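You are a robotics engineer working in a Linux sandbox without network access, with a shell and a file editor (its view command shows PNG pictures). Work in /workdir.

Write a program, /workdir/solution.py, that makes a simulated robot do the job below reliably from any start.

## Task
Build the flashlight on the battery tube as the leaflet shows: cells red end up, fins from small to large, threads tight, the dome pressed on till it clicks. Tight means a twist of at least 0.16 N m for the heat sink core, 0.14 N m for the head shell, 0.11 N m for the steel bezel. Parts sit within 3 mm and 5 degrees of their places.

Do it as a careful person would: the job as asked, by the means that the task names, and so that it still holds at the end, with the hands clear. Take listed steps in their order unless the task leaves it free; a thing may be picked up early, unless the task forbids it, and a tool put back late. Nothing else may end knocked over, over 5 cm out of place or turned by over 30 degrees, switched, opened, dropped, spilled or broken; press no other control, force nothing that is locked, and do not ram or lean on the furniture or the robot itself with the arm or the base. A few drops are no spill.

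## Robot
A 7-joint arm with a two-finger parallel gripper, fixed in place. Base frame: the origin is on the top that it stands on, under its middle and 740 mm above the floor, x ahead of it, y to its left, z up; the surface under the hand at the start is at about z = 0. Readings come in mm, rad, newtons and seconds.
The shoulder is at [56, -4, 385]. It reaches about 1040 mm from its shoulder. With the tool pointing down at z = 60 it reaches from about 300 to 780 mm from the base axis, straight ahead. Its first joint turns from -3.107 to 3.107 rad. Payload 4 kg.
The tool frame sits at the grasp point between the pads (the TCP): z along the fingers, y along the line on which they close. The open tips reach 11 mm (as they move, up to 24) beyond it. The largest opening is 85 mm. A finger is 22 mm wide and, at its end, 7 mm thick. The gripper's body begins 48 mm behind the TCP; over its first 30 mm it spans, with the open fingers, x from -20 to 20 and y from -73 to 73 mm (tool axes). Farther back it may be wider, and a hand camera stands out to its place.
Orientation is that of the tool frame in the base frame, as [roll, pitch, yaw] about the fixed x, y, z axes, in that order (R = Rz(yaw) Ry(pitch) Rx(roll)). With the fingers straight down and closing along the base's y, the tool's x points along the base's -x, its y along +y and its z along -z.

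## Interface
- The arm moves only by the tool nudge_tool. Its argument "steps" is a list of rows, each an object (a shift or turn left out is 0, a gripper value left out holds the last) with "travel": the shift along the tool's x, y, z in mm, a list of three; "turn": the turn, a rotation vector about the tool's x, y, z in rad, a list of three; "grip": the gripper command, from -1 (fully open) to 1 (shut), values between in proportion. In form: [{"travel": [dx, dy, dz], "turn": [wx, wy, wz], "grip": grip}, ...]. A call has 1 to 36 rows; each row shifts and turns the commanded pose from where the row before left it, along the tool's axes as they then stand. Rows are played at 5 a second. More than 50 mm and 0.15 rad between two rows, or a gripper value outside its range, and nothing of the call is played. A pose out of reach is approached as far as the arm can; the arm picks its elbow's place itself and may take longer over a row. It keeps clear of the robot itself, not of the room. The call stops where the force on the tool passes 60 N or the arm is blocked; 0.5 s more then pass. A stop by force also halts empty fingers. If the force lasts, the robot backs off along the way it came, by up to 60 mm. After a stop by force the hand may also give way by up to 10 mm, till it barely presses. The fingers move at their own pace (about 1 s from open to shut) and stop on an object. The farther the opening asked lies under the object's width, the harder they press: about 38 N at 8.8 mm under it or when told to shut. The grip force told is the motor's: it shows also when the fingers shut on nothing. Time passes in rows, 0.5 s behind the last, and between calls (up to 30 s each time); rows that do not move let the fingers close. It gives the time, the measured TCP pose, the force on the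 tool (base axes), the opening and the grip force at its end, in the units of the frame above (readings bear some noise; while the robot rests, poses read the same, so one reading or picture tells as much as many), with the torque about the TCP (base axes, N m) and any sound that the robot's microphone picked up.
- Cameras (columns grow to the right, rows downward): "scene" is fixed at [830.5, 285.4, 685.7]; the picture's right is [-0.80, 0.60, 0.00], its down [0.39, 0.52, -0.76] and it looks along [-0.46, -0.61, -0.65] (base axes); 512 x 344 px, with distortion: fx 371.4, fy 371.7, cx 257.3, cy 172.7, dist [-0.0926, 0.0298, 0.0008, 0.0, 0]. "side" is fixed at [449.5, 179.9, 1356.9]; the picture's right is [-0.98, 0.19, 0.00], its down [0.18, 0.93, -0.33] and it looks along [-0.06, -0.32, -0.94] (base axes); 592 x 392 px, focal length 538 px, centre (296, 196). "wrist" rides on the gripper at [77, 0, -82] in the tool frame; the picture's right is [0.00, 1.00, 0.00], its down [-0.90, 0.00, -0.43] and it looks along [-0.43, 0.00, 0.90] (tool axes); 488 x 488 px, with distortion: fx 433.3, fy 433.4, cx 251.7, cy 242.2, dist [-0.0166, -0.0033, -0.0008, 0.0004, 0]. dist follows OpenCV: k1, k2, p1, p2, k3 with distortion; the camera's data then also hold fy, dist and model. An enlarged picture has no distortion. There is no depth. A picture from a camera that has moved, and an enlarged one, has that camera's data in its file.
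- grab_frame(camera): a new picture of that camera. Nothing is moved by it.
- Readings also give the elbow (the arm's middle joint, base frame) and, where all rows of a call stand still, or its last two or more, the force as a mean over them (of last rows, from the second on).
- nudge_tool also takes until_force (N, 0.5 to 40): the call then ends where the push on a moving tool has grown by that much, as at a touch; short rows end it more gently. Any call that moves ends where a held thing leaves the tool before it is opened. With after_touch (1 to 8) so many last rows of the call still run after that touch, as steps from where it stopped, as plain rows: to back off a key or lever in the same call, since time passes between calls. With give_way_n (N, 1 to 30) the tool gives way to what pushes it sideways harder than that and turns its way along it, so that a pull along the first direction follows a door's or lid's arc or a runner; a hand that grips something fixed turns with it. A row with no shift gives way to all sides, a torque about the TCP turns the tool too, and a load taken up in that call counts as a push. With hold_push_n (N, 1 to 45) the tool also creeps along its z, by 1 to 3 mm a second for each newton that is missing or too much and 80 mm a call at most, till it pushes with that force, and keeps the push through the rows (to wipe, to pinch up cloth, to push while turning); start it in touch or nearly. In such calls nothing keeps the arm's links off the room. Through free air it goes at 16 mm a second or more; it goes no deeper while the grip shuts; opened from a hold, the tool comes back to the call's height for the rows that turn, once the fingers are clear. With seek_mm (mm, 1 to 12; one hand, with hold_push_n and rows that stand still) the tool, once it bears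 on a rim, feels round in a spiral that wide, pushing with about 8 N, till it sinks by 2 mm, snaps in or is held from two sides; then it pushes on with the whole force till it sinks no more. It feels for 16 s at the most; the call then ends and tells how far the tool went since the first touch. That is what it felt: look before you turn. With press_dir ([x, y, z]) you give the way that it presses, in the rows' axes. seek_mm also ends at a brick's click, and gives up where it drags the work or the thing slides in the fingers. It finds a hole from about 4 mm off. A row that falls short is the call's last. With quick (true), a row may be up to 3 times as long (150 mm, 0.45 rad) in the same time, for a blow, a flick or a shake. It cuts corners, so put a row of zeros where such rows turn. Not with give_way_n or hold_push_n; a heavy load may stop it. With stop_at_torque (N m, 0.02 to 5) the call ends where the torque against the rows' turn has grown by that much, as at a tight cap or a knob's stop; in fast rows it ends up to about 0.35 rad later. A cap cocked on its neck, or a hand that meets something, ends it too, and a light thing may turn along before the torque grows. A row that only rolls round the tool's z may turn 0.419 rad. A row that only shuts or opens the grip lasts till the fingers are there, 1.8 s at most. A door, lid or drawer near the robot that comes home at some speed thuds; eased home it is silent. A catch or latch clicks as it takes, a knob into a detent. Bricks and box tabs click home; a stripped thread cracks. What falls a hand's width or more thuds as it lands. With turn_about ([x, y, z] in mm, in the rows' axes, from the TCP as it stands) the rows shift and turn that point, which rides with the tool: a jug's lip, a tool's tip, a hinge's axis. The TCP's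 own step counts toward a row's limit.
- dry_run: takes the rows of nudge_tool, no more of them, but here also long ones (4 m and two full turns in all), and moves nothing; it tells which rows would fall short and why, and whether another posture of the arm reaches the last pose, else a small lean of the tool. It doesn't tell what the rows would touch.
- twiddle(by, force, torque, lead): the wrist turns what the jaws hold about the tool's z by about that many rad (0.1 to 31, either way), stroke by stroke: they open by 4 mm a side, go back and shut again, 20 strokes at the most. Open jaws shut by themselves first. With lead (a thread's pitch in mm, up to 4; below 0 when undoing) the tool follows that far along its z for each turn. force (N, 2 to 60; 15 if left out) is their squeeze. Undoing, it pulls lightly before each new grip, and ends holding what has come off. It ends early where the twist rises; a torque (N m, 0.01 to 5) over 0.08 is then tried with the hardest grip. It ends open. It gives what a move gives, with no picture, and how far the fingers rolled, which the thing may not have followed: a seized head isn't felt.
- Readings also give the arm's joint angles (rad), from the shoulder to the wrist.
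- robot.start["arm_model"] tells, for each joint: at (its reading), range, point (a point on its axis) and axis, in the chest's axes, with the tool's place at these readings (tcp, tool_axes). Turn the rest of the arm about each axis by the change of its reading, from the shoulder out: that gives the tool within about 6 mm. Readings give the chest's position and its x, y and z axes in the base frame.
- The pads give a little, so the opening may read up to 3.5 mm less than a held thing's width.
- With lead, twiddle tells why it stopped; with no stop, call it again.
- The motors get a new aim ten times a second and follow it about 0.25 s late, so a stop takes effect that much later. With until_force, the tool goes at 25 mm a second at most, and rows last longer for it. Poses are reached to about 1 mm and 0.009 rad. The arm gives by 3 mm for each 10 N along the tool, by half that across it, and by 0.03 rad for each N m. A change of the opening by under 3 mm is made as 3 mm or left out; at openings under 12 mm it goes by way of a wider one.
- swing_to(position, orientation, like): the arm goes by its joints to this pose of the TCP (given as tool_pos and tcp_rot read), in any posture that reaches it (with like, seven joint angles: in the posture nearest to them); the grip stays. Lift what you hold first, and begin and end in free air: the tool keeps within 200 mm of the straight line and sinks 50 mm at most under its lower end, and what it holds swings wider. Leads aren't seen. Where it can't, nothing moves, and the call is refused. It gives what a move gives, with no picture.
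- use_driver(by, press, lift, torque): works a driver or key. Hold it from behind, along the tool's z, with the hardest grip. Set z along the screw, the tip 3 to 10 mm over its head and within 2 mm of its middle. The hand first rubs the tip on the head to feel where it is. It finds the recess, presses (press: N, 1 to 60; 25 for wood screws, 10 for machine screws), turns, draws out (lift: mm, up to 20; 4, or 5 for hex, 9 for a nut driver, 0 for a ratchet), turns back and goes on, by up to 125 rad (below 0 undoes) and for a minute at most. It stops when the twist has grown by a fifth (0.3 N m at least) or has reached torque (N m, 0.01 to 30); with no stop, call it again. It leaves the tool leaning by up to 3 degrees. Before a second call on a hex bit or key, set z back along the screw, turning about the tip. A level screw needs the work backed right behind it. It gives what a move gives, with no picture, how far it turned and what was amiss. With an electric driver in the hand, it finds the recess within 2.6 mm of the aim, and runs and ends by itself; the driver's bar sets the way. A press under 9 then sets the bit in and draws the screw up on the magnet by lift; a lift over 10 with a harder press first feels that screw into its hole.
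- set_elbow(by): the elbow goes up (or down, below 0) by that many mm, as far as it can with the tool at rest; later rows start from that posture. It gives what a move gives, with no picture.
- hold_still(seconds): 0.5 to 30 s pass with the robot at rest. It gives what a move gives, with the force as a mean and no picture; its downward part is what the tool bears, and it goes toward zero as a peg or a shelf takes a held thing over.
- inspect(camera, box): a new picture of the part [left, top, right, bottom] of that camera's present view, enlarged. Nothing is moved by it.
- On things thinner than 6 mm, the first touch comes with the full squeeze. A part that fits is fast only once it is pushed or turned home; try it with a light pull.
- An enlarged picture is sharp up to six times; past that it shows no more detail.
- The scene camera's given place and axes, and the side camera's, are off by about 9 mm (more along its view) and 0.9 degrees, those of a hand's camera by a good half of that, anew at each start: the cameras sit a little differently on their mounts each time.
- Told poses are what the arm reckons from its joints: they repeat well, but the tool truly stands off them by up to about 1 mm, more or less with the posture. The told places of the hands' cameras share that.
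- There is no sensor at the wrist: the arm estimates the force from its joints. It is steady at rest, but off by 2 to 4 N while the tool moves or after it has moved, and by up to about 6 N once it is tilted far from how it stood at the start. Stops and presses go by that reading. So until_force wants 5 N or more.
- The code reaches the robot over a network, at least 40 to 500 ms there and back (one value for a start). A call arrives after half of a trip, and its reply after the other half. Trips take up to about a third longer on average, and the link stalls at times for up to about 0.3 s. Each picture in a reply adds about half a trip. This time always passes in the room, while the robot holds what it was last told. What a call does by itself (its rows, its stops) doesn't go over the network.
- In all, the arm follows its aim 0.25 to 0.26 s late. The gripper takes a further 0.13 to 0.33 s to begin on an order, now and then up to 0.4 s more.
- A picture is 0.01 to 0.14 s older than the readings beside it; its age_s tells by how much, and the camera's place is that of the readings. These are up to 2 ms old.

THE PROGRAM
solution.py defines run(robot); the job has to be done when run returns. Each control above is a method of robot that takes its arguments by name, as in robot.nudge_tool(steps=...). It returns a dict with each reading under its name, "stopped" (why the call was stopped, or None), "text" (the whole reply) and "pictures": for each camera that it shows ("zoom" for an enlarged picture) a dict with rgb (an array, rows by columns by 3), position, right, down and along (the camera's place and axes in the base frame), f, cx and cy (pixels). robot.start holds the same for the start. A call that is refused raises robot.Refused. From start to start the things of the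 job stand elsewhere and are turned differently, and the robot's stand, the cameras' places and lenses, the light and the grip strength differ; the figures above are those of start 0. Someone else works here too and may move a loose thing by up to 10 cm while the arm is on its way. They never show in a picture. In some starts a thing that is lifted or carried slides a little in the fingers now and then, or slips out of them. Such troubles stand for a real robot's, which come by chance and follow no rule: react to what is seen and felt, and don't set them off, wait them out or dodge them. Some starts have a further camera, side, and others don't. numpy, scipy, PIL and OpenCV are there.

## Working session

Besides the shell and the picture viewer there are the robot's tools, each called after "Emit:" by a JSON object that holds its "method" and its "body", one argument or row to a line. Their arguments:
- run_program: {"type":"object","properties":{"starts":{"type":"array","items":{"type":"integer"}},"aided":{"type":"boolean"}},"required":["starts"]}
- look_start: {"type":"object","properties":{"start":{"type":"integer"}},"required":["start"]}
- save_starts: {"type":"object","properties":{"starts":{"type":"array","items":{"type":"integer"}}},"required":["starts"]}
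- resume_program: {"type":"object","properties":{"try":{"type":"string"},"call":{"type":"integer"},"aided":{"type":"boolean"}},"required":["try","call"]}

Start 0 reads:
time: 0.0
tool_pos: [398.3, -369.4, 283.3]
tcp_rot: [-3.142, 0.0, -3.14]
force: [0.0, 0.0, 0.0]
ft_torque: [0.0, 0.0, 0.0]
gripper_width: 85.2
grip_force: 0.1
joint angles: [-0.791, 0.56, 0.068, 1.504, -0.04, 1.08, -2.276]
elbow: [214.2, -163.1, 741.0]
chest position: [-0.0, -0.0, 384.7]
chest axes: [[1.0, 0.0004, 0.0], [-0.0004, 1.0, 0.0], [0.0, 0.0, 1.0]]
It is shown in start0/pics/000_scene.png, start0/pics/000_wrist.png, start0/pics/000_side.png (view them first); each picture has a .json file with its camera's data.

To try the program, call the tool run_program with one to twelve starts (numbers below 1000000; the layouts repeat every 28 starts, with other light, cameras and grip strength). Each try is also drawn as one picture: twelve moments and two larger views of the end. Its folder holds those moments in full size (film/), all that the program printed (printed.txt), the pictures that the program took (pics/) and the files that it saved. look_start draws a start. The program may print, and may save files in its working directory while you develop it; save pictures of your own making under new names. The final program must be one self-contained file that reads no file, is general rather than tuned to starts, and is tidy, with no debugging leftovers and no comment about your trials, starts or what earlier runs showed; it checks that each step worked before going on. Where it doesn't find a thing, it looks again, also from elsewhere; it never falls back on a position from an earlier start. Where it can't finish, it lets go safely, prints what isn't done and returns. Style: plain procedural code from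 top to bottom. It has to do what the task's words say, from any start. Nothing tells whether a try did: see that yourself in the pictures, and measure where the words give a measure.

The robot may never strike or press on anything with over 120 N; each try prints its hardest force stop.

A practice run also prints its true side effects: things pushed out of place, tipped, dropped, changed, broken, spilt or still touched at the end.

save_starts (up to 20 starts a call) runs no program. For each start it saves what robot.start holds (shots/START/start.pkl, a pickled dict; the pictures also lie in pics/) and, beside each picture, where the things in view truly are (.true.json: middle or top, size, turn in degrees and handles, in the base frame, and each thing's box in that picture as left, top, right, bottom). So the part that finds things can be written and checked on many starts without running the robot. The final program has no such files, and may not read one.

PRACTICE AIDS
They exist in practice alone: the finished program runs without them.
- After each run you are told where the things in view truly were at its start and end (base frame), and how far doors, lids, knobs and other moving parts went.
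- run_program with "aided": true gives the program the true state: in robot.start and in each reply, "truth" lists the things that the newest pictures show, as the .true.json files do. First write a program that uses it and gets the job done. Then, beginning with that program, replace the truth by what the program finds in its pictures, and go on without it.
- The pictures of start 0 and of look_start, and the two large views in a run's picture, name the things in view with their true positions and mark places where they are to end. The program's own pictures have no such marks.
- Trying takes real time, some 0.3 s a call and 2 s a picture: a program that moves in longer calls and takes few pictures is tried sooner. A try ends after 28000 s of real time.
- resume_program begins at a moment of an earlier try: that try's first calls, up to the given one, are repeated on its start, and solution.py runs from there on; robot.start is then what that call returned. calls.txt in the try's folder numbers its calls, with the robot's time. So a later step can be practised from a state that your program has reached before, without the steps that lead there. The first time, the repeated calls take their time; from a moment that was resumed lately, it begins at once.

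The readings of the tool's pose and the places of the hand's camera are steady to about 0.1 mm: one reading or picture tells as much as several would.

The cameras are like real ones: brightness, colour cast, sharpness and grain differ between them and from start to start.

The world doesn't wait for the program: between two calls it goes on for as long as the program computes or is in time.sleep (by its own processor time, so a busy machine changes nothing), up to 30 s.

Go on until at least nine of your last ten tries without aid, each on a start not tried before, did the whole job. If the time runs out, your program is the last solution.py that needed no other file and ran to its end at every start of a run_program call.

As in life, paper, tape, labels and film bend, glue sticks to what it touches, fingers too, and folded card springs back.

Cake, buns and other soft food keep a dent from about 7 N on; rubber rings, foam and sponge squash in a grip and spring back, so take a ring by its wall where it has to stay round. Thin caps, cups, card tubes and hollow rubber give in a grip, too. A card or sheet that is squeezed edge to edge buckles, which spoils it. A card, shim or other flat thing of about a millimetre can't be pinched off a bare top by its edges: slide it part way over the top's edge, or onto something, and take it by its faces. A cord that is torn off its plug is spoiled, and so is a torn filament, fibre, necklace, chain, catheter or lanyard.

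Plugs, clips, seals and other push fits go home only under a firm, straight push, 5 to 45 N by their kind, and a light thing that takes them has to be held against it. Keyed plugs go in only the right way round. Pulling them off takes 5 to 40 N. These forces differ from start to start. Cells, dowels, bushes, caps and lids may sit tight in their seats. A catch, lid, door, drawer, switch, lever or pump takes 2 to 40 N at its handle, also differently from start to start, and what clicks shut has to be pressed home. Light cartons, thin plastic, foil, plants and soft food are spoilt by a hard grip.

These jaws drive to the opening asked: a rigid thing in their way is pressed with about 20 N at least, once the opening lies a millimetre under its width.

```bash
cd /workdir; ls -laR . | head -50; cat start0/pics/*.json; nproc; python3 -V; python3 -c "import cv2, numpy, scipy; print(cv2.__version__, numpy.__version__, scipy.__version__)"
```

```text
.:
total 16
drwxr-xr-x  4 agent agent 4096 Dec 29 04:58 .
drwxr-xr-x 22 root  root  4096 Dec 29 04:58 ..
drwxr-xr-x  2 agent agent 4096 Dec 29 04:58 pics
drwxr-xr-x  3 agent agent 4096 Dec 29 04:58 start0

./pics:
total 8
drwxr-xr-x 2 agent agent 4096 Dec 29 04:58 .
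drwxr-xr-x 4 agent agent 4096 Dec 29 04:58 ..

./start0:
total 12
drwxr-xr-x 3 agent agent 4096 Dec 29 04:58 .
drwxr-xr-x 4 agent agent 4096 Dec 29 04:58 ..
drwxr-xr-x 2 agent agent 4096 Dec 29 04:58 pics

./start0/pics:
total 956
drwxr-xr-x 2 agent agent   4096 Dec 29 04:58 .
drwxr-xr-x 3 agent agent   4096 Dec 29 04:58 ..
-rw-r--r-- 1 agent agent    268 Jan  1  1970 000_scene.json
-rw-r--r-- 1 agent agent 270552 Jan  1  1970 000_scene.png
-rw-r--r-- 1 agent agent    194 Jan  1  1970 000_side.json
-rw-r--r-- 1 agent agent 364891 Jan  1  1970 000_side.png
-rw-r--r-- 1 agent agent    275 Jan  1  1970 000_wrist.json
-rw-r--r-- 1 agent agent 313874 Jan  1  1970 000_wrist.png
{"position": [830.5, 285.4, 685.7], "right": [-0.7986, 0.6018, 0.0], "down": [0.3924, 0.5207, -0.7582], "along": [-0.4563, -0.6056, -0.652], "f": 371.4, "cx": 257.3, "cy": 172.7, "fy": 371.7, "dist": [-0.0926, 0.0298, 0.0008, 0.0, 0], "model": "radial", "age_s": 0.12}{"position": [449.5, 179.9, 1356.9], "right": [-0.9817, 0.1905, 0.0], "down": [0.18, 0.9276, -0.3275], "along": [-0.0624, -0.3215, -0.9449], "f": 538.5, "cx": 296.0, "cy": 196.0, "age_s": 0.137}{"position": [321.8, -370.4, 364.9], "right": [0.0004, 1.0, -0.0005], "down": [0.9027, -0.0002, 0.4303], "along": [0.4303, -0.0006, -0.9027], "f": 433.3, "cx": 251.7, "cy": 242.2, "fy": 433.4, "dist": [-0.0166, -0.0033, -0.0008, 0.0004, 0], "model": "radial", "age_s": 0.129}2
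Python 3.13.15
4.12.0 2.3.5 1.16.1
```

View /workdir/start0/pics/000_scene.png

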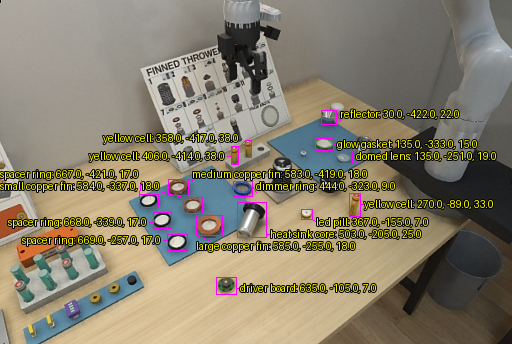

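View /workdir/start0/pics/000_wrist.png

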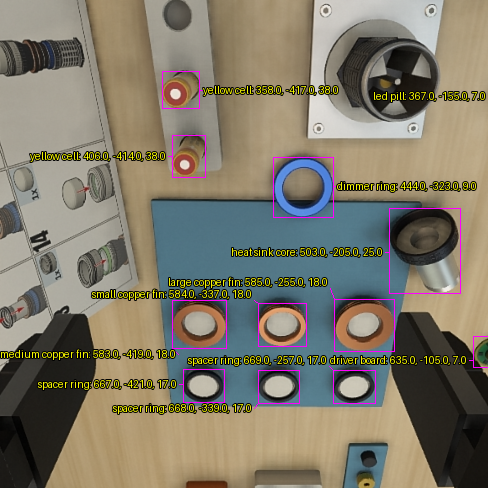

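View /workdir/start0/pics/000_side.png

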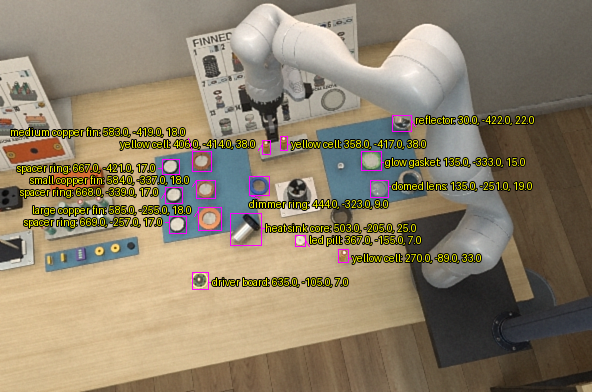

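Emit:
{"method": "save_starts", "body": {
  "starts": [0,1,2,3,4,5,6,7,8,9,10,11,12,13,14,15,16,17,18,19]
}}

```text
shots/0: start.pkl, pics/000_scene.true.json, pics/000_wrist.true.json, pics/000_side.true.json
shots/1: start.pkl, pics/000_scene.true.json, pics/000_wrist.true.json, pics/000_side.true.json
shots/2: start.pkl, pics/000_scene.true.json, pics/000_wrist.true.json, pics/000_side.true.json
shots/3: start.pkl, pics/000_scene.true.json, pics/000_wrist.true.json, pics/000_side.true.json
shots/4: start.pkl, pics/000_scene.true.json, pics/000_wrist.true.json, pics/000_side.true.json
shots/5: start.pkl, pics/000_scene.true.json, pics/000_wrist.true.json, pics/000_side.true.json
shots/6: start.pkl, pics/000_scene.true.json, pics/000_wrist.true.json, pics/000_side.true.json
shots/7: start.pkl, pics/000_scene.true.json, pics/000_wrist.true.json, pics/000_side.true.json
shots/8: start.pkl, pics/000_scene.true.json, pics/000_wrist.true.json, pics/000_side.true.json
shots/9: start.pkl, pics/000_scene.true.json, pics/000_wrist.true.json, pics/000_side.true.json
shots/10: start.pkl, pics/000_scene.true.json, pics/000_wrist.true.json, pics/000_side.true.json
shots/11: start.pkl, pics/000_scene.true.json, pics/000_wrist.true.json, pics/000_side.true.json
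shots/12: start.pkl, pics/000_scene.true.json, pics/000_wrist.true.json, pics/000_side.true.json
shots/13: start.pkl, pics/000_scene.true.json, pics/000_wrist.true.json, pics/000_side.true.json
shots/14: start.pkl, pics/000_scene.true.json, pics/000_wrist.true.json, pics/000_side.true.json
shots/15: start.pkl, pics/000_scene.true.json, pics/000_wrist.true.json, pics/000_side.true.json
shots/16: start.pkl, pics/000_scene.true.json, pics/000_wrist.true.json, pics/000_side.true.json
shots/17: start.pkl, pics/000_scene.true.json, pics/000_wrist.true.json, pics/000_side.true.json
shots/18: start.pkl, pics/000_scene.true.json, pics/000_wrist.true.json, pics/000_side.true.json
shots/19: start.pkl, pics/000_scene.true.json, pics/000_wrist.true.json, pics/000_side.true.json
```

Emit:
{"method": "look_start", "body": {
  "start": 1
}}

```text
time: 0.0
tool_pos: [152.6, -440.7, 308.3]
tcp_rot: [3.141, 0.0, -3.14]
force: [0.0, 0.0, 0.0]
ft_torque: [0.0, 0.0, 0.0]
gripper_width: 85.0
grip_force: 0.0
joint angles: [-1.25, 0.426, 0.169, 1.648, -0.079, 1.075, -1.7]
elbow: [110.0, -166.9, 768.0]
chest position: [0.1, 0.1, 384.8]
chest axes: [[1.0, 0.0004, 0.0], [-0.0004, 1.0, 0.0], [0.0, 0.0, 1.0]]
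pictures: runs/002_start1/pics/000_scene.png, runs/002_start1/pics/000_wrist.png, runs/002_start1/pics/000_side.png
```

```bash
cd /workdir; ls shots/0 shots/0/pics; cat shots/0/pics/000_scene.true.json; echo; cat shots/0/pics/000_wrist.true.json; echo; python3 -c "
import pickle
s=pickle.load(open('shots/0/start.pkl','rb'))
for k,v in s.items():
    if k=='pictures':
        for c,p in v.items(): print(c,{a:(b if a!='rgb' else b.shape) for a,b in p.items()})
    else: print(k,v)
"
```

```text
shots/0:
pics
start.pkl

shots/0/pics:
000_scene.json
000_scene.png
000_scene.true.json
000_side.json
000_side.png
000_side.true.json
000_wrist.json
000_wrist.png
000_wrist.true.json
{"time_s": 0.0, "things": [{"name": "yellow cell", "centre": [406.0, -414.0, 38.0], "size": [18.0, 18.0, 65.0], "yaw": -177.0, "tilt": 0, "foot_top_z": [5.0, 70.0], "box": [231, 146, 238, 164]}, {"name": "yellow cell", "centre": [358.0, -417.0, 38.0], "size": [18.0, 18.0, 65.0], "yaw": -137.0, "tilt": 0, "foot_top_z": [5.0, 70.0], "box": [245, 140, 251, 157]}, {"name": "yellow cell", "centre": [270.0, -89.0, 33.0], "size": [18.0, 18.0, 65.0], "yaw": -133.0, "tilt": 0, "foot_top_z": [0.0, 65.0], "box": [349, 193, 360, 216]}, {"name": "driver board", "centre": [635.0, -105.0, 7.0], "size": [41.0, 41.0, 14.0], "yaw": 36.0, "tilt": 0, "foot_top_z": [0.0, 14.0], "box": [216, 277, 236, 294]}, {"name": "dimmer ring", "centre": [444.0, -323.0, 9.0], "size": [52.0, 52.0, 10.0], "yaw": -33.0, "tilt": 9, "foot_top_z": [-1.0, 19.0], "box": [233, 181, 252, 196]}, {"name": "spacer ring", "centre": [669.0, -257.0, 17.0], "size": [44.0, 44.0, 5.0], "yaw": 179.0, "tilt": 0, "foot_top_z": [14.0, 19.0], "box": [167, 234, 187, 250]}, {"name": "small copper fin", "centre": [584.0, -337.0, 18.0], "size": [47.0, 47.0, 8.0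], "yaw": 179.0, "tilt": 0, "foot_top_z": [14.0, 22.0], "box": [183, 197, 202, 213]}, {"name": "spacer ring", "centre": [668.0, -339.0, 17.0], "size": [44.0, 44.0, 5.0], "yaw": 179.0, "tilt": 0, "foot_top_z": [14.0, 19.0], "box": [153, 212, 171, 228]}, {"name": "medium copper fin", "centre": [583.0, -419.0, 18.0], "size": [52.0, 52.0, 8.0], "yaw": 179.0, "tilt": 0, "foot_top_z": [14.0, 22.0], "box": [168, 179, 188, 195]}, {"name": "spacer ring", "centre": [667.0, -421.0, 17.0], "size": [44.0, 44.0, 5.0], "yaw": 179.0, "tilt": 0, "foot_top_z": [14.0, 19.0], "box": [139, 194, 158, 207]}, {"name": "large copper fin", "centre": [585.0, -255.0, 18.0], "size": [58.0, 58.0, 8.0], "yaw": 179.0, "tilt": 0, "foot_top_z": [14.0, 22.0], "box": [196, 215, 222, 235]}, {"name": "led pill", "centre": [367.0, -155.0, 7.0], "size": [26.0, 26.0, 14.0], "yaw": 94.0, "tilt": 0, "foot_top_z": [0.0, 15.0], "box": [301, 209, 312, 219]}, {"name": "reflector", "centre": [30.0, -422.0, 22.0], "size": [48.0, 48.0, 32.0], "yaw": 156.0, "tilt": 0, "foot_top_z": [6.0, 38.0], "box": [321, 110, 336, 124]}, {"name": "glow gasket", "centre": [135.0, -333.0, 15.0], "size": [52.0, 52.0, 8.0], "yaw": -180.0, "tilt": 0, "foot_top_z": [11.0, 19.0], "box": [315, 138, 333, 150]}, {"name": "domed lens", "centre": [135.0, -251.0, 19.0], "size": [47.0, 47.0, 11.0], "yaw": -180.0, "tilt": 0, "foot_top_z": [14.0, 25.0], "box": [335, 151, 352, 163]}, {"name": "heat sink core", "centre": [503.0, -205.0, 25.0], "size": [54.0, 54.0, 71.0], "yaw": 106.0, "tilt": 106, "foot_top_z": [-21.0, 72.0], "box": [237, 202, 266, 237]}]}
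{"time_s": 0.0, "things": [{"name": "yellow cell", "centre": [406.0, -414.0, 38.0], "size": [18.0, 18.0, 65.0], "yaw": -177.0, "tilt": 0, "foot_top_z": [5.0, 70.0], "box": [172, 135, 205, 177]}, {"name": "yellow cell", "centre": [358.0, -417.0, 38.0], "size": [18.0, 18.0, 65.0], "yaw": -137.0, "tilt": 0, "foot_top_z": [5.0, 70.0], "box": [162, 71, 199, 108]}, {"name": "yellow cell", "centre": [270.0, -89.0, 33.0], "size": [18.0, 18.0, 65.0], "yaw": -133.0, "tilt": 0, "foot_top_z": [0.0, 65.0]}, {"name": "driver board", "centre": [635.0, -105.0, 7.0], "size": [41.0, 41.0, 14.0], "yaw": 36.0, "tilt": 0, "foot_top_z": [0.0, 14.0], "box": [473, 336, 507, 367]}, {"name": "dimmer ring", "centre": [444.0, -323.0, 9.0], "size": [52.0, 52.0, 10.0], "yaw": -33.0, "tilt": 9, "foot_top_z": [-1.0, 19.0], "box": [273, 157, 333, 217]}, {"name": "spacer ring", "centre": [669.0, -257.0, 17.0], "size": [44.0, 44.0, 5.0], "yaw": 179.0, "tilt": 0, "foot_top_z": [14.0, 19.0], "box": [333, 370, 375, 403]}, {"name": "small copper fin", "centre": [584.0, -337.0, 18.0], "size": [47.0, 47.0, 8.0], "yaw": 179.0, "tilt": 0, "foot_top_z": [14.0, 22.0], "box": [258, 303, 306, 346]}, {"name": "spacer ring", "centre": [668.0, -339.0, 17.0], "size": [44.0, 44.0, 5.0], "yaw": 179.0, "tilt": 0, "foot_top_z": [14.0, 19.0], "box": [258, 370, 299, 403]}, {"name": "medium copper fin", "centre": [583.0, -419.0, 18.0], "size": [52.0, 52.0, 8.0], "yaw": 179.0, "tilt": 0, "foot_top_z": [14.0, 22.0], "box": [172, 300, 226, 348]}, {"name": "spacer ring", "centre": [667.0, -421.0, 17.0], "size": [44.0, 44.0, 5.0], "yaw": 179.0, "tilt": 0, "foot_top_z": [14.0, 19.0], "box": [183, 369, 224, 402]}, {"name": "large copper fin", "centre": [585.0, -255.0, 18.0], "size": [58.0, 58.0, 8.0], "yaw": 179.0, "tilt": 0, "foot_top_z":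 [14.0, 22.0], "box": [334, 299, 394, 351]}, {"name": "led pill", "centre": [367.0, -155.0, 7.0], "size": [26.0, 26.0, 14.0], "yaw": 94.0, "tilt": 0, "foot_top_z": [0.0, 15.0], "box": [495, 78, 507, 110]}, {"name": "reflector", "centre": [30.0, -422.0, 22.0], "size": [48.0, 48.0, 32.0], "yaw": 156.0, "tilt": 0, "foot_top_z": [6.0, 38.0]}, {"name": "glow gasket", "centre": [135.0, -333.0, 15.0], "size": [52.0, 52.0, 8.0], "yaw": -180.0, "tilt": 0, "foot_top_z": [11.0, 19.0]}, {"name": "domed lens", "centre": [135.0, -251.0, 19.0], "size": [47.0, 47.0, 11.0], "yaw": -180.0, "tilt": 0, "foot_top_z": [14.0, 25.0]}, {"name": "heat sink core", "centre": [503.0, -205.0, 25.0], "size": [54.0, 54.0, 71.0], "yaw": 106.0, "tilt": 106, "foot_top_z": [-21.0, 72.0], "box": [389, 208, 460, 293]}]}
stopped None
text time: 0.0
tool_pos: [398.3, -369.4, 283.3]
tcp_rot: [-3.142, 0.0, -3.14]
force: [0.0, 0.0, 0.0]
ft_torque: [0.0, 0.0, 0.0]
gripper_width: 85.2
grip_force: 0.1
joint angles: [-0.791, 0.56, 0.068, 1.504, -0.04, 1.08, -2.276]
elbow: [214.2, -163.1, 741.0]
chest position: [-0.0, -0.0, 384.7]
chest axes: [[1.0, 0.0004, 0.0], [-0.0004, 1.0, 0.0], [0.0, 0.0, 1.0]]
time 0.0
tool_pos [398.3, -369.4, 283.3]
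tcp_rot [-3.142, 0.0, -3.14]
force [0.0, 0.0, 0.0]
ft_torque [0.0, 0.0, 0.0]
gripper_width 85.2
grip_force 0.1
joint angles [-0.791, 0.56, 0.068, 1.504, -0.04, 1.08, -2.276]
elbow [214.2, -163.1, 741.0]
chest position [-0.0, -0.0, 384.7]
chest axes [[1.0, 0.0004, 0.0], [-0.0004, 1.0, 0.0], [0.0, 0.0, 1.0]]
scene {'position': array([830.5, 285.4, 685.7]), 'right': array([-0.7986,  0.6018,  0.    ]), 'down': array([ 0.3924,  0.5207, -0.7582]), 'along': array([-0.4563, -0.6056, -0.652 ]), 'f': 371.4, 'cx': 257.3, 'cy': 172.7, 'fy': 371.7, 'dist': array([-0.0926,  0.0298,  0.0008,  0.    ,  0.    ]), 'model': 'radial', 'age_s': 0.12, 'rgb': (344, 512, 3)}
wrist {'position': array([ 321.8, -370.4,  364.9]), 'right': array([ 4.e-04,  1.e+00, -5.e-04]), 'down': array([ 9.027e-01, -2.000e-04,  4.303e-01]), 'along': array([ 4.303e-01, -6.000e-04, -9.027e-01]), 'f': 433.3, 'cx': 251.7, 'cy': 242.2, 'fy': 433.4, 'dist': array([-0.0166, -0.0033, -0.0008,  0.0004,  0.    ]), 'model': 'radial', 'age_s': 0.129, 'rgb': (488, 488, 3)}
side {'position': array([ 449.5,  179.9, 1356.9]), 'right': array([-0.9817,  0.1905,  0.    ]), 'down': array([ 0.18  ,  0.9276, -0.3275]), 'along': array([-0.0624, -0.3215, -0.9449]), 'f': 538.5, 'cx': 296.0, 'cy': 196.0, 'age_s': 0.137, 'rgb': (392, 592, 3)}
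arm_model {'at': [-0.78994, 0.55955, 0.0672, 1.5036, -0.03944, 1.08001, -2.27521], 'range': [[-3.05433, 3.05433], [-2.19911, 2.19911], [-3.05433, 3.05433], [0.03491, 2.53073], [-3.05433, 3.05433], [-2.04204, 2.04204], [-3.05433, 3.05433]], 'point': [[60.0, 0.0, -128.3], [56.2, -3.8, 0.0], [130.3, -87.6, 178.3], [213.6, -162.7, 356.4], [337.5, -298.5, 257.9], [398.1, -369.5, 208.0], [398.1, -369.5, 40.5]], 'axis': [[0.0, 0.0, 1.0], [0.7103, 0.7039, 0.0], [-0.3736, 0.377, -0.8475], [0.7488, 0.6619, -0.0356], [-0.5714, 0.6718, 0.4715], [0.7615, 0.6482, -0.0008], [0.0008, 0.0004, 1.0]], 'slides': [False, False, False, False, False, False, False], 'tcp': [398.0, -369.5, -101.5], 'tool_axes': [[-1.0, -0.0008, 0.0008], [-0.0008, 1.0, -0.0004], [-0.0008, -0.0004, -1.0]]}
```

View /workdir/runs/002_start1/pics/000_scene.png

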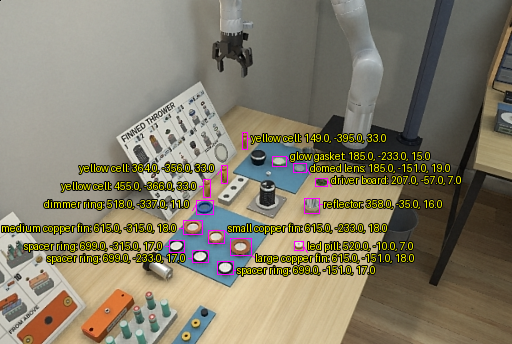

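Emit:
{"method": "save_starts", "body": {
  "starts": [20,21,22,23,24,25,26,27]
}}

```text
shots/20: start.pkl, pics/000_scene.true.json, pics/000_wrist.true.json, pics/000_side.true.json
shots/21: start.pkl, pics/000_scene.true.json, pics/000_wrist.true.json, pics/000_side.true.json
shots/22: start.pkl, pics/000_scene.true.json, pics/000_wrist.true.json, pics/000_side.true.json
shots/23: start.pkl, pics/000_scene.true.json, pics/000_wrist.true.json, pics/000_side.true.json
shots/24: start.pkl, pics/000_scene.true.json, pics/000_wrist.true.json, pics/000_side.true.json
shots/25: start.pkl, pics/000_scene.true.json, pics/000_wrist.true.json, pics/000_side.true.json
shots/26: start.pkl, pics/000_scene.true.json, pics/000_wrist.true.json, pics/000_side.true.json
shots/27: start.pkl, pics/000_scene.true.json, pics/000_wrist.true.json, pics/000_side.true.json
```

```bash
cd /workdir; mkdir -p dev; cat > dev/mont.py <<'E'
import pickle, numpy as np, cv2, json, os
for g in range(0,28,6):
    ims=[]
    for s in range(g,min(28,g+6)):
        st=pickle.load(open(f'shots/{s}/start.pkl','rb'))
        im=st['pictures']['scene']['rgb'][:,:,::-1].copy()
        print(s, {k:v['rgb'].shape for k,v in st['pictures'].items()}, st['tool_pos'], st['pictures']['scene']['position'])
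        im=cv2.resize(im,(768,516),interpolation=cv2.INTER_CUBIC)
        cv2.putText(im,str(s),(10,30),0,1,(0,255,255),2)
        ims.append(im)
    while len(ims)<6: ims.append(ims[0]*0)
    cv2.imwrite(f'dev/m{g}.png',np.vstack([np.hstack(ims[i:i+2]) for i in (0,2,4)]))
E
python3 dev/mont.py
python3 - <<'E'
import json,glob
for s in range(28):
    T={}
    for f in sorted(glob.glob(f'/workdir/shots/{s}/pics/*.true.json')):
        for t in json.load(open(f))['things']:
            T[(t['name'],tuple(t['centre']))]=t
    print('---',s, len(T))
    print('; '.join(f"{t['name']} {[int(v) for v in t['centre']]} t{t['tilt']}" for k,t in sorted(T.items())))
E
```

```text
0 {'scene': (344, 512, 3), 'wrist': (488, 488, 3), 'side': (392, 592, 3)} [398.3, -369.4, 283.3] [830.5 285.4 685.7]
1 {'scene': (344, 512, 3), 'wrist': (488, 488, 3), 'side': (392, 592, 3)} [152.6, -440.7, 308.3] [1324.2  254.7  929.6]
2 {'scene': (344, 512, 3), 'wrist': (488, 488, 3), 'side': (392, 592, 3)} [504.5, -201.5, 336.3] [1517.2  276.9 1279.7]
3 {'scene': (344, 512, 3), 'wrist': (488, 488, 3), 'side': (392, 592, 3)} [390.5, -377.7, 292.9] [923.  223.4 782.3]
4 {'scene': (344, 512, 3), 'wrist': (488, 488, 3), 'side': (392, 592, 3)} [482.5, -139.0, 340.5] [1006.7  118.   750.7]
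5 {'scene': (344, 512, 3), 'wrist': (488, 488, 3), 'side': (392, 592, 3)} [441.4, -315.3, 271.6] [1171.4   25.4  632.6]
6 {'scene': (344, 512, 3), 'wrist': (488, 488, 3), 'side': (392, 592, 3)} [144.2, -436.8, 342.3] [886.2 146.  761.9]
7 {'scene': (344, 512, 3), 'wrist': (488, 488, 3), 'side': (392, 592, 3)} [527.9, 129.9, 330.0] [972.1 162.6 667.6]
8 {'scene': (344, 512, 3), 'wrist': (488, 488, 3), 'side': (392, 592, 3)} [243.5, -389.4, 367.9] [1478.1  386.5 1299.6]
9 {'scene': (344, 512, 3), 'wrist': (488, 488, 3), 'side': (392, 592, 3)} [501.8, -208.0, 352.3] [1009.5  235.1  754.7]
10 {'scene': (344, 512, 3), 'wrist': (488, 488, 3), 'side': (392, 592, 3)} [537.6, -81.1, 295.5] [1156.  -178.6  891.5]
11 {'scene': (344, 512, 3), 'wrist': (488, 488, 3), 'side': (392, 592, 3)} [212.2, -401.7, 318.3] [1145.1  350.8 1049.4]
12 {'scene': (344, 512, 3), 'wrist': (488, 488, 3), 'side': (392, 592, 3)} [450.7, 94.0, 378.7] [1143.9  -45.   747.1]
13 {'scene': (344, 512, 3), 'wrist': (488, 488, 3), 'side': (392, 592, 3)} [521.1, -113.0, 327.7] [904.4 316.7 736.5]
14 {'scene': (344, 512, 3), 'wrist': (488, 488, 3), 'side': (392, 592, 3)} [528.8, -65.1, 280.1] [1310.3  298.9  882.4]
15 {'scene': (344, 512, 3), 'wrist': (488, 488, 3), 'side': (392, 592, 3)} [357.2, -302.2, 367.9] [1029.5  161.1  661.5]
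16 {'scene': (344, 512, 3), 'wrist': (488, 488, 3), 'side': (392, 592, 3)} [335.3, -404.7, 345.6] [980.4 117.  842.3]
17 {'scene': (344, 512, 3), 'wrist': (488, 488, 3), 'side': (392, 592, 3)} [527.2, 20.8, 362.1] [  897.9 -1132.8   993.6]
18 {'scene': (344, 512, 3), 'wrist': (488, 488, 3), 'side': (392, 592, 3)} [538.1, -78.1, 270.2] [-448.4  -34.   698.7]
19 {'scene': (344, 512, 3), 'wrist': (488, 488, 3), 'side': (392, 592, 3)} [292.6, 354.2, 374.1] [  64.5 1107.2  676.8]
20 {'scene': (344, 512, 3), 'wrist': (488, 488, 3), 'side': (392, 592, 3)} [540.3, -57.0, 372.9] [1225.8  122.1  919.1]
21 {'scene': (344, 512, 3), 'wrist': (488, 488, 3), 'side': (392, 592, 3)} [542.4, 31.9, 271.4] [1177.   370.7 1052.4]
22 {'scene': (344, 512, 3), 'wrist': (488, 488, 3), 'side': (392, 592, 3)} [362.2, -424.3, 303.3] [1016.8  197.7  670.8]
23 {'scene': (344, 512, 3), 'wrist': (488, 488, 3), 'side': (392, 592, 3)} [538.1, -76.8, 273.8] [424.9 988.2 648.6]
24 {'scene': (344, 512, 3), 'wrist': (488, 488, 3), 'side': (392, 592, 3)} [542.7, 32.2, 339.5] [-301.   -59.9  779.6]
25 {'scene': (344, 512, 3), 'wrist': (488, 488, 3), 'side': (392, 592, 3)} [329.5, -321.3, 349.1] [938.3 119.9 864.9]
26 {'scene': (344, 512, 3), 'wrist': (488, 488, 3), 'side': (392, 592, 3)} [548.9, -79.8, 316.0] [1005.3  221.2  799.1]
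27 {'scene': (344, 512, 3), 'wrist': (488, 488, 3), 'side': (392, 592, 3)} [343.8, -307.9, 341.4] [1135.9  137.1  730.6]
--- 0 16
dimmer ring [444, -323, 9] t9; domed lens [135, -251, 19] t0; driver board [635, -105, 7] t0; glow gasket [135, -333, 15] t0; heat sink core [503, -205, 25] t106; large copper fin [585, -255, 18] t0; led pill [367, -155, 7] t0; medium copper fin [583, -419, 18] t0; reflector [30, -422, 22] t0; small copper fin [584, -337, 18] t0; spacer ring [667, -421, 17] t0; spacer ring [668, -339, 17] t0; spacer ring [669, -257, 17] t0; yellow cell [270, -89, 33] t0; yellow cell [358, -417, 38] t0; yellow cell [406, -414, 38] t0
--- 1 16
centring ring [269, -233, 17] t0; dimmer ring [518, -337, 11] t0; domed lens [185, -151, 19] t0; driver board [207, -57, 7] t0; glow gasket [185, -233, 15] t0; large copper fin [615, -151, 18] t0; led pill [520, -10, 7] t0; medium copper fin [615, -315, 18] t0; reflector [358, -35, 16] t0; small copper fin [615, -233, 18] t0; spacer ring [699, -315, 17] t0; spacer ring [699, -233, 17] t0; spacer ring [699, -151, 17] t0; yellow cell [149, -395, 33] t0; yellow cell [364, -356, 33] t0; yellow cell [455, -366, 33] t0
--- 2 16
dimmer ring [696, -523, 5] t0; domed lens [183, -199, 19] t0; driver board [688, -71, 7] t0; glow gasket [164, -278, 15] t0; heat sink core [524, -446, 25] t94; large copper fin [615, -251, 18] t0; led pill [354, -168, 7] t0; medium copper fin [615, -415, 18] t0; reflector [166, -352, 22] t0; small copper fin [615, -333, 18] t0; spacer ring [699, -415, 17] t0; spacer ring [699, -333, 17] t0; spacer ring [699, -251, 17] t0; yellow cell [323, -467, 33] t0; yellow cell [454, -445, 33] t0; yellow cell [458, -356, 33] t0
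--- 3 16
dimmer ring [550, -129, 11] t0; domed lens [185, -151, 19] t0; driver board [533, -28, 11] t11; glow gasket [185, -233, 15] t0; heat sink core [568, -222, 29] t100; large copper fin [651, -64, 18] t0; led pill [451, -50, 7] t0; medium copper fin [674, -226, 18] t0; reflector [366, 1, 16] t0; small copper fin [662, -145, 18] t0; spacer ring [734, -52, 17] t0; spacer ring [746, -133, 17] t0; spacer ring [757, -215, 17] t0; yellow cell [-44, -275, 33] t0; yellow cell [460, -253, 38] t0; yellow cell [474, -358, 33] t0
--- 4 16
centring ring [269, -283, 17] t0; dimmer ring [589, -103, 5] t0; domed lens [185, -201, 19] t0; driver board [527, -183, 13] t0; glow gasket [185, -283, 15] t0; large copper fin [615, -201, 18] t0; led pill [127, -342, 13] t0; medium copper fin [615, -365, 18] t0; reflector [289, -203, 22] t0; small copper fin [615, -283, 18] t0; spacer ring [699, -365, 17] t0; spacer ring [699, -283, 17] t0; spacer ring [699, -201, 17] t0; yellow cell [147, -466, 33] t0; yellow cell [364, -401, 19] t70; yellow cell [448, -347, 38] t0
--- 5 16
dimmer ring [582, -84, 5] t0; domed lens [185, -201, 19] t0; driver board [514, -243, 11] t13; glow gasket [185, -283, 15] t0; heat sink core [570, -332, 29] t100; large copper fin [647, -206, 18] t0; led pill [413, -125, 7] t0; medium copper fin [655, -370, 18] t0; reflector [246, -364, 22] t0; small copper fin [651, -288, 18] t0; spacer ring [731, -202, 17] t0; spacer ring [735, -284, 17] t0; spacer ring [739, -366, 17] t0; yellow cell [357, -410, 33] t0; yellow cell [411, -404, 33] t0; yellow cell [448, -314, 38] t0
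--- 6 16
centring ring [219, -333, 17] t0; dimmer ring [474, -259, 11] t0; domed lens [135, -251, 19] t0; driver board [373, -129, 7] t0; glow gasket [135, -333, 15] t0; large copper fin [577, -249, 18] t0; led pill [152, -404, 13] t0; medium copper fin [578, -413, 18] t0; reflector [215, -134, 16] t0; small copper fin [577, -331, 18] t0; spacer ring [661, -330, 17] t0; spacer ring [661, -248, 17] t0; spacer ring [662, -412, 17] t0; yellow cell [297, -369, 33] t0; yellow cell [349, -429, 38] t0; yellow cell [397, -437, 38] t0
--- 7 16
centring ring [219, -283, 17] t0; dimmer ring [563, -111, 5] t0; domed lens [135, -201, 19] t0; driver board [641, -95, 7] t0; glow gasket [135, -283, 15] t0; large copper fin [565, -201, 18] t0; led pill [300, -120, 7] t0; medium copper fin [565, -365, 18] t0; reflector [241, -214, 22] t0; small copper fin [565, -283, 18] t0; spacer ring [649, -365, 17] t0; spacer ring [649, -283, 17] t0; spacer ring [649, -201, 17] t0; yellow cell [301, -365, 38] t0; yellow cell [348, -360, 38] t0; yellow cell [396, -355, 38] t0
--- 8 16
centring ring [269, -233, 17] t0; dimmer ring [490, -199, 11] t0; domed lens [185, -151, 19] t0; driver board [668, 43, 7] t0; glow gasket [185, -233, 15] t0; large copper fin [615, -151, 18] t0; led pill [101, -450, 7] t0; medium copper fin [615, -315, 18] t0; reflector [282, -334, 22] t0; small copper fin [615, -233, 18] t0; spacer ring [699, -315, 17] t0; spacer ring [699, -233, 17] t0; spacer ring [699, -151, 17] t0; yellow cell [384, -244, 14] t82; yellow cell [415, -346, 33] t0; yellow cell [460, -253, 33] t0
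--- 9 16
centring ring [269, -233, 17] t0; dimmer ring [478, -211, 9] t9; domed lens [185, -151, 19] t0; driver board [801, -231, 7] t0; glow gasket [185, -233, 15] t0; large copper fin [619, -163, 18] t0; led pill [-19, -158, 7] t0; medium copper fin [619, -327, 18] t0; reflector [352, -363, 16] t0; small copper fin [619, -245, 18] t0; spacer ring [703, -327, 17] t0; spacer ring [703, -245, 17] t0; spacer ring [703, -163, 17] t0; yellow cell [354, -293, 38] t0; yellow cell [402, -290, 38] t0; yellow cell [450, -286, 38] t0
--- 10 16
centring ring [731, 283, 17] t0; dimmer ring [488, 91, 5] t0; domed lens [815, 201, 19] t0; driver board [475, 276, 13] t0; glow gasket [815, 283, 15] t0; large copper fin [380, 220, 18] t0; led pill [735, 67, 7] t0; medium copper fin [365, 383, 18] t0; reflector [841, 388, 22] t0; small copper fin [373, 301, 18] t0; spacer ring [281, 375, 17] t0; spacer ring [289, 294, 17] t0; spacer ring [297, 212, 17] t0; yellow cell [549, 350, 38] t0; yellow cell [597, 345, 38] t0; yellow cell [645, 401, 33] t0
--- 11 16
centring ring [269, -233, 17] t0; dimmer ring [531, -245, 11] t0; domed lens [185, -151, 19] t0; driver board [782, -146, 7] t0; glow gasket [185, -233, 15] t0; large copper fin [615, -151, 18] t0; led pill [-1, -308, 7] t0; medium copper fin [615, -315, 18] t0; reflector [64, -409, 16] t0; small copper fin [615, -233, 18] t0; spacer ring [699, -315, 17] t0; spacer ring [699, -233, 17] t0; spacer ring [699, -151, 17] t0; yellow cell [340, -259, 33] t0; yellow cell [397, -277, 33] t0; yellow cell [433, -234, 33] t0
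--- 12 16
centring ring [681, 333, 17] t0; dimmer ring [137, 435, 5] t0; domed lens [765, 251, 19] t0; driver board [155, 346, 7] t0; glow gasket [765, 333, 15] t0; large copper fin [335, 251, 18] t0; led pill [421, 168, 7] t0; medium copper fin [335, 415, 18] t0; reflector [612, 67, 16] t0; small copper fin [335, 333, 18] t0; spacer ring [251, 251, 17] t0; spacer ring [251, 333, 17] t0; spacer ring [251, 415, 17] t0; yellow cell [249, 489, 33] t0; yellow cell [526, 467, 33] t0; yellow cell [588, 348, 33] t0
--- 13 16
centring ring [269, -233, 17] t0; dimmer ring [531, -219, 11] t0; domed lens [185, -151, 19] t0; driver board [536, -52, 7] t0; glow gasket [185, -233, 15] t0; large copper fin [632, -161, 18] t0; led pill [339, -181, 12] t25; medium copper fin [638, -325, 18] t0; reflector [-18, -192, 16] t0; small copper fin [635, -243, 18] t0; spacer ring [716, -158, 17] t0; spacer ring [719, -240, 17] t0; spacer ring [721, -322, 17] t0; yellow cell [352, -298, 38] t0; yellow cell [448, -298, 38] t0; yellow cell [466, -335, 33] t0
--- 14 16
dimmer ring [551, -258, 11] t0; domed lens [185, -151, 19] t0; driver board [367, -89, 7] t0; glow gasket [185, -233, 15] t0; heat sink core [562, -339, 42] t0; large copper fin [622, -165, 18] t0; led pill [352, -11, 7] t0; medium copper fin [645, -328, 18] t0; reflector [-42, -231, 16] t0; small copper fin [634, -246, 18] t0; spacer ring [706, -154, 17] t0; spacer ring [717, -235, 17] t0; spacer ring [729, -316, 17] t0; yellow cell [348, -248, 33] t0; yellow cell [403, -330, 38] t0; yellow cell [433, -271, 33] t0
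--- 15 16
centring ring [192, -253, 17] t0; dimmer ring [680, -515, 5] t0; domed lens [94, -188, 19] t0; driver board [460, -136, 7] t0; glow gasket [109, -269, 15] t0; large copper fin [565, -251, 18] t0; led pill [379, -159, 7] t0; medium copper fin [565, -415, 18] t0; reflector [175, -341, 22] t0; small copper fin [565, -333, 18] t0; spacer ring [649, -415, 17] t0; spacer ring [649, -333, 17] t0; spacer ring [649, -251, 17] t0; yellow cell [302, -409, 38] t0; yellow cell [395, -430, 38] t0; yellow cell [409, -363, 33] t0
--- 16 16
centring ring [209, -302, 17] t0; dimmer ring [505, -227, 11] t0; domed lens [153, -199, 19] t0; driver board [808, -156, 7] t0; glow gasket [129, -277, 15] t0; large copper fin [615, -251, 18] t0; led pill [-33, -341, 11] t17; medium copper fin [615, -415, 18] t0; reflector [225, -216, 22] t0; small copper fin [615, -333, 18] t0; spacer ring [699, -415, 17] t0; spacer ring [699, -333, 17] t0; spacer ring [699, -251, 17] t0; yellow cell [344, -430, 38] t0; yellow cell [426, -360, 33] t0; yellow cell [436, -173, 33] t0
--- 17 16
centring ring [740, -254, 17] t0; dimmer ring [494, -173, 9] t10; domed lens [742, -371, 19] t0; driver board [325, 91, 7] t0; glow gasket [800, -313, 15] t0; large copper fin [414, -59, 18] t0; led pill [868, -502, 7] t0; medium copper fin [530, 57, 18] t0; reflector [442, -302, 16] t0; small copper fin [472, -1, 18] t0; spacer ring [355, 0, 17] t0; spacer ring [413, 58, 17] t0; spacer ring [471, 116, 17] t0; yellow cell [529, -290, 33] t0; yellow cell [608, -99, 33] t0; yellow cell [725, -89, 33] t0
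--- 18 16
centring ring [111, -312, 17] t0; dimmer ring [644, -185, 5] t0; domed lens [48, -213, 19] t0; driver board [438, -301, 13] t0; glow gasket [29, -293, 15] t0; large copper fin [510, -276, 18] t0; led pill [178, -245, 11] t19; medium copper fin [513, -440, 18] t0; reflector [12, -485, 16] t0; small copper fin [512, -358, 18] t0; spacer ring [594, -274, 17] t0; spacer ring [596, -356, 17] t0; spacer ring [597, -438, 17] t0; yellow cell [219, -234, 33] t0; yellow cell [224, -322, 33] t0; yellow cell [337, -455, 38] t0
--- 19 16
centring ring [333, 219, 17] t0; dimmer ring [342, 757, 5] t0; domed lens [251, 135, 19] t0; driver board [230, 431, 11] t13; glow gasket [333, 135, 15] t0; large copper fin [251, 565, 18] t0; led pill [323, 283, 7] t0; medium copper fin [415, 565, 18] t0; reflector [223, -54, 16] t0; small copper fin [333, 565, 18] t0; spacer ring [251, 649, 17] t0; spacer ring [333, 649, 17] t0; spacer ring [415, 649, 17] t0; yellow cell [384, 396, 38] t0; yellow cell [462, 334, 33] t0; yellow cell [469, 289, 33] t0
--- 20 16
centring ring [169, -333, 17] t0; dimmer ring [290, -166, 5] t0; domed lens [85, -251, 19] t0; driver board [357, -63, 7] t0; glow gasket [85, -333, 15] t0; large copper fin [515, -251, 18] t0; led pill [0, -452, 13] t0; medium copper fin [515, -415, 18] t0; reflector [77, -156, 16] t0; small copper fin [515, -333, 18] t0; spacer ring [599, -415, 17] t0; spacer ring [599, -333, 17] t0; spacer ring [599, -251, 17] t0; yellow cell [231, -331, 9] t90; yellow cell [281, -346, 33] t0; yellow cell [356, -363, 33] t0
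--- 21 16
centring ring [269, -333, 17] t0; dimmer ring [824, -357, 5] t0; domed lens [185, -251, 19] t0; driver board [469, -280, 11] t13; glow gasket [185, -333, 15] t0; large copper fin [615, -251, 18] t0; led pill [538, -89, 7] t0; medium copper fin [615, -415, 18] t0; reflector [285, -235, 22] t0; small copper fin [615, -333, 18] t0; spacer ring [699, -415, 17] t0; spacer ring [699, -333, 17] t0; spacer ring [699, -251, 17] t0; yellow cell [399, -398, 38] t0; yellow cell [410, -457, 33] t0; yellow cell [447, -402, 38] t0
--- 22 16
dimmer ring [632, -43, 5] t0; domed lens [135, -201, 19] t0; driver board [419, -211, 14] t4; glow gasket [135, -283, 15] t0; heat sink core [469, -303, 29] t100; large copper fin [565, -201, 18] t0; led pill [312, -121, 7] t0; medium copper fin [565, -365, 18] t0; reflector [-78, -263, 16] t0; small copper fin [565, -283, 18] t0; spacer ring [649, -365, 17] t0; spacer ring [649, -283, 17] t0; spacer ring [649, -201, 17] t0; yellow cell [38, -460, 33] t0; yellow cell [308, -298, 33] t0; yellow cell [398, -348, 38] t0
--- 23 16
dimmer ring [438, 373, 5] t0; domed lens [273, -11, 19] t0; driver board [619, 466, 7] t0; glow gasket [331, -69, 15] t0; heat sink core [594, 175, 29] t100; large copper fin [577, 293, 18] t0; led pill [432, -216, 7] t0; medium copper fin [693, 177, 18] t0; reflector [421, -81, 22] t0; small copper fin [635, 235, 18] t0; spacer ring [636, 352, 17] t0; spacer ring [694, 294, 17] t0; spacer ring [752, 236, 17] t0; yellow cell [225, 205, 33] t0; yellow cell [511, 57, 38] t0; yellow cell [776, 401, 33] t0
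--- 24 16
centring ring [173, -260, 17] t0; dimmer ring [744, -406, 5] t0; domed lens [68, -209, 19] t0; driver board [642, -154, 7] t0; glow gasket [94, -287, 15] t0; large copper fin [569, -247, 18] t0; led pill [428, -166, 7] t0; medium copper fin [568, -411, 18] t0; reflector [298, -139, 16] t0; small copper fin [569, -329, 18] t0; spacer ring [652, -412, 17] t0; spacer ring [653, -330, 17] t0; spacer ring [653, -248, 17] t0; yellow cell [284, -316, 33] t0; yellow cell [327, -346, 33] t0; yellow cell [408, -336, 33] t0
--- 25 16
centring ring [269, -233, 17] t0; dimmer ring [531, -233, 11] t0; domed lens [185, -151, 19] t0; driver board [786, -199, 7] t0; glow gasket [185, -233, 15] t0; large copper fin [615, -151, 18] t0; led pill [351, -237, 7] t0; medium copper fin [615, -315, 18] t0; reflector [-2, -189, 16] t0; small copper fin [615, -233, 18] t0; spacer ring [699, -315, 17] t0; spacer ring [699, -233, 17] t0; spacer ring [699, -151, 17] t0; yellow cell [291, -33, 33] t0; yellow cell [411, -239, 33] t0; yellow cell [461, -263, 33] t0
--- 26 16
dimmer ring [809, -362, 5] t0; domed lens [182, -188, 19] t0; driver board [704, -112, 7] t0; glow gasket [179, -270, 15] t0; heat sink core [522, -304, 29] t100; large copper fin [615, -201, 18] t0; led pill [-21, -352, 7] t0; medium copper fin [615, -365, 18] t0; reflector [49, -411, 16] t0; small copper fin [615, -283, 18] t0; spacer ring [699, -365, 17] t0; spacer ring [699, -283, 17] t0; spacer ring [699, -201, 17] t0; yellow cell [352, -348, 38] t0; yellow cell [372, -402, 33] t0; yellow cell [455, -404, 33] t0
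--- 27 16
centring ring [269, -333, 17] t0; dimmer ring [687, -84, 5] t0; domed lens [185, -251, 19] t0; driver board [816, -293, 7] t0; glow gasket [185, -333, 15] t0; large copper fin [615, -251, 18] t0; led pill [423, -133, 7] t0; medium copper fin [615, -415, 18] t0; reflector [93, -492, 16] t0; small copper fin [615, -333, 18] t0; spacer ring [699, -415, 17] t0; spacer ring [699, -333, 17] t0; spacer ring [699, -251, 17] t0; yellow cell [351, -443, 38] t0; yellow cell [399, -447, 38] t0; yellow cell [447, -451, 38] t0
```

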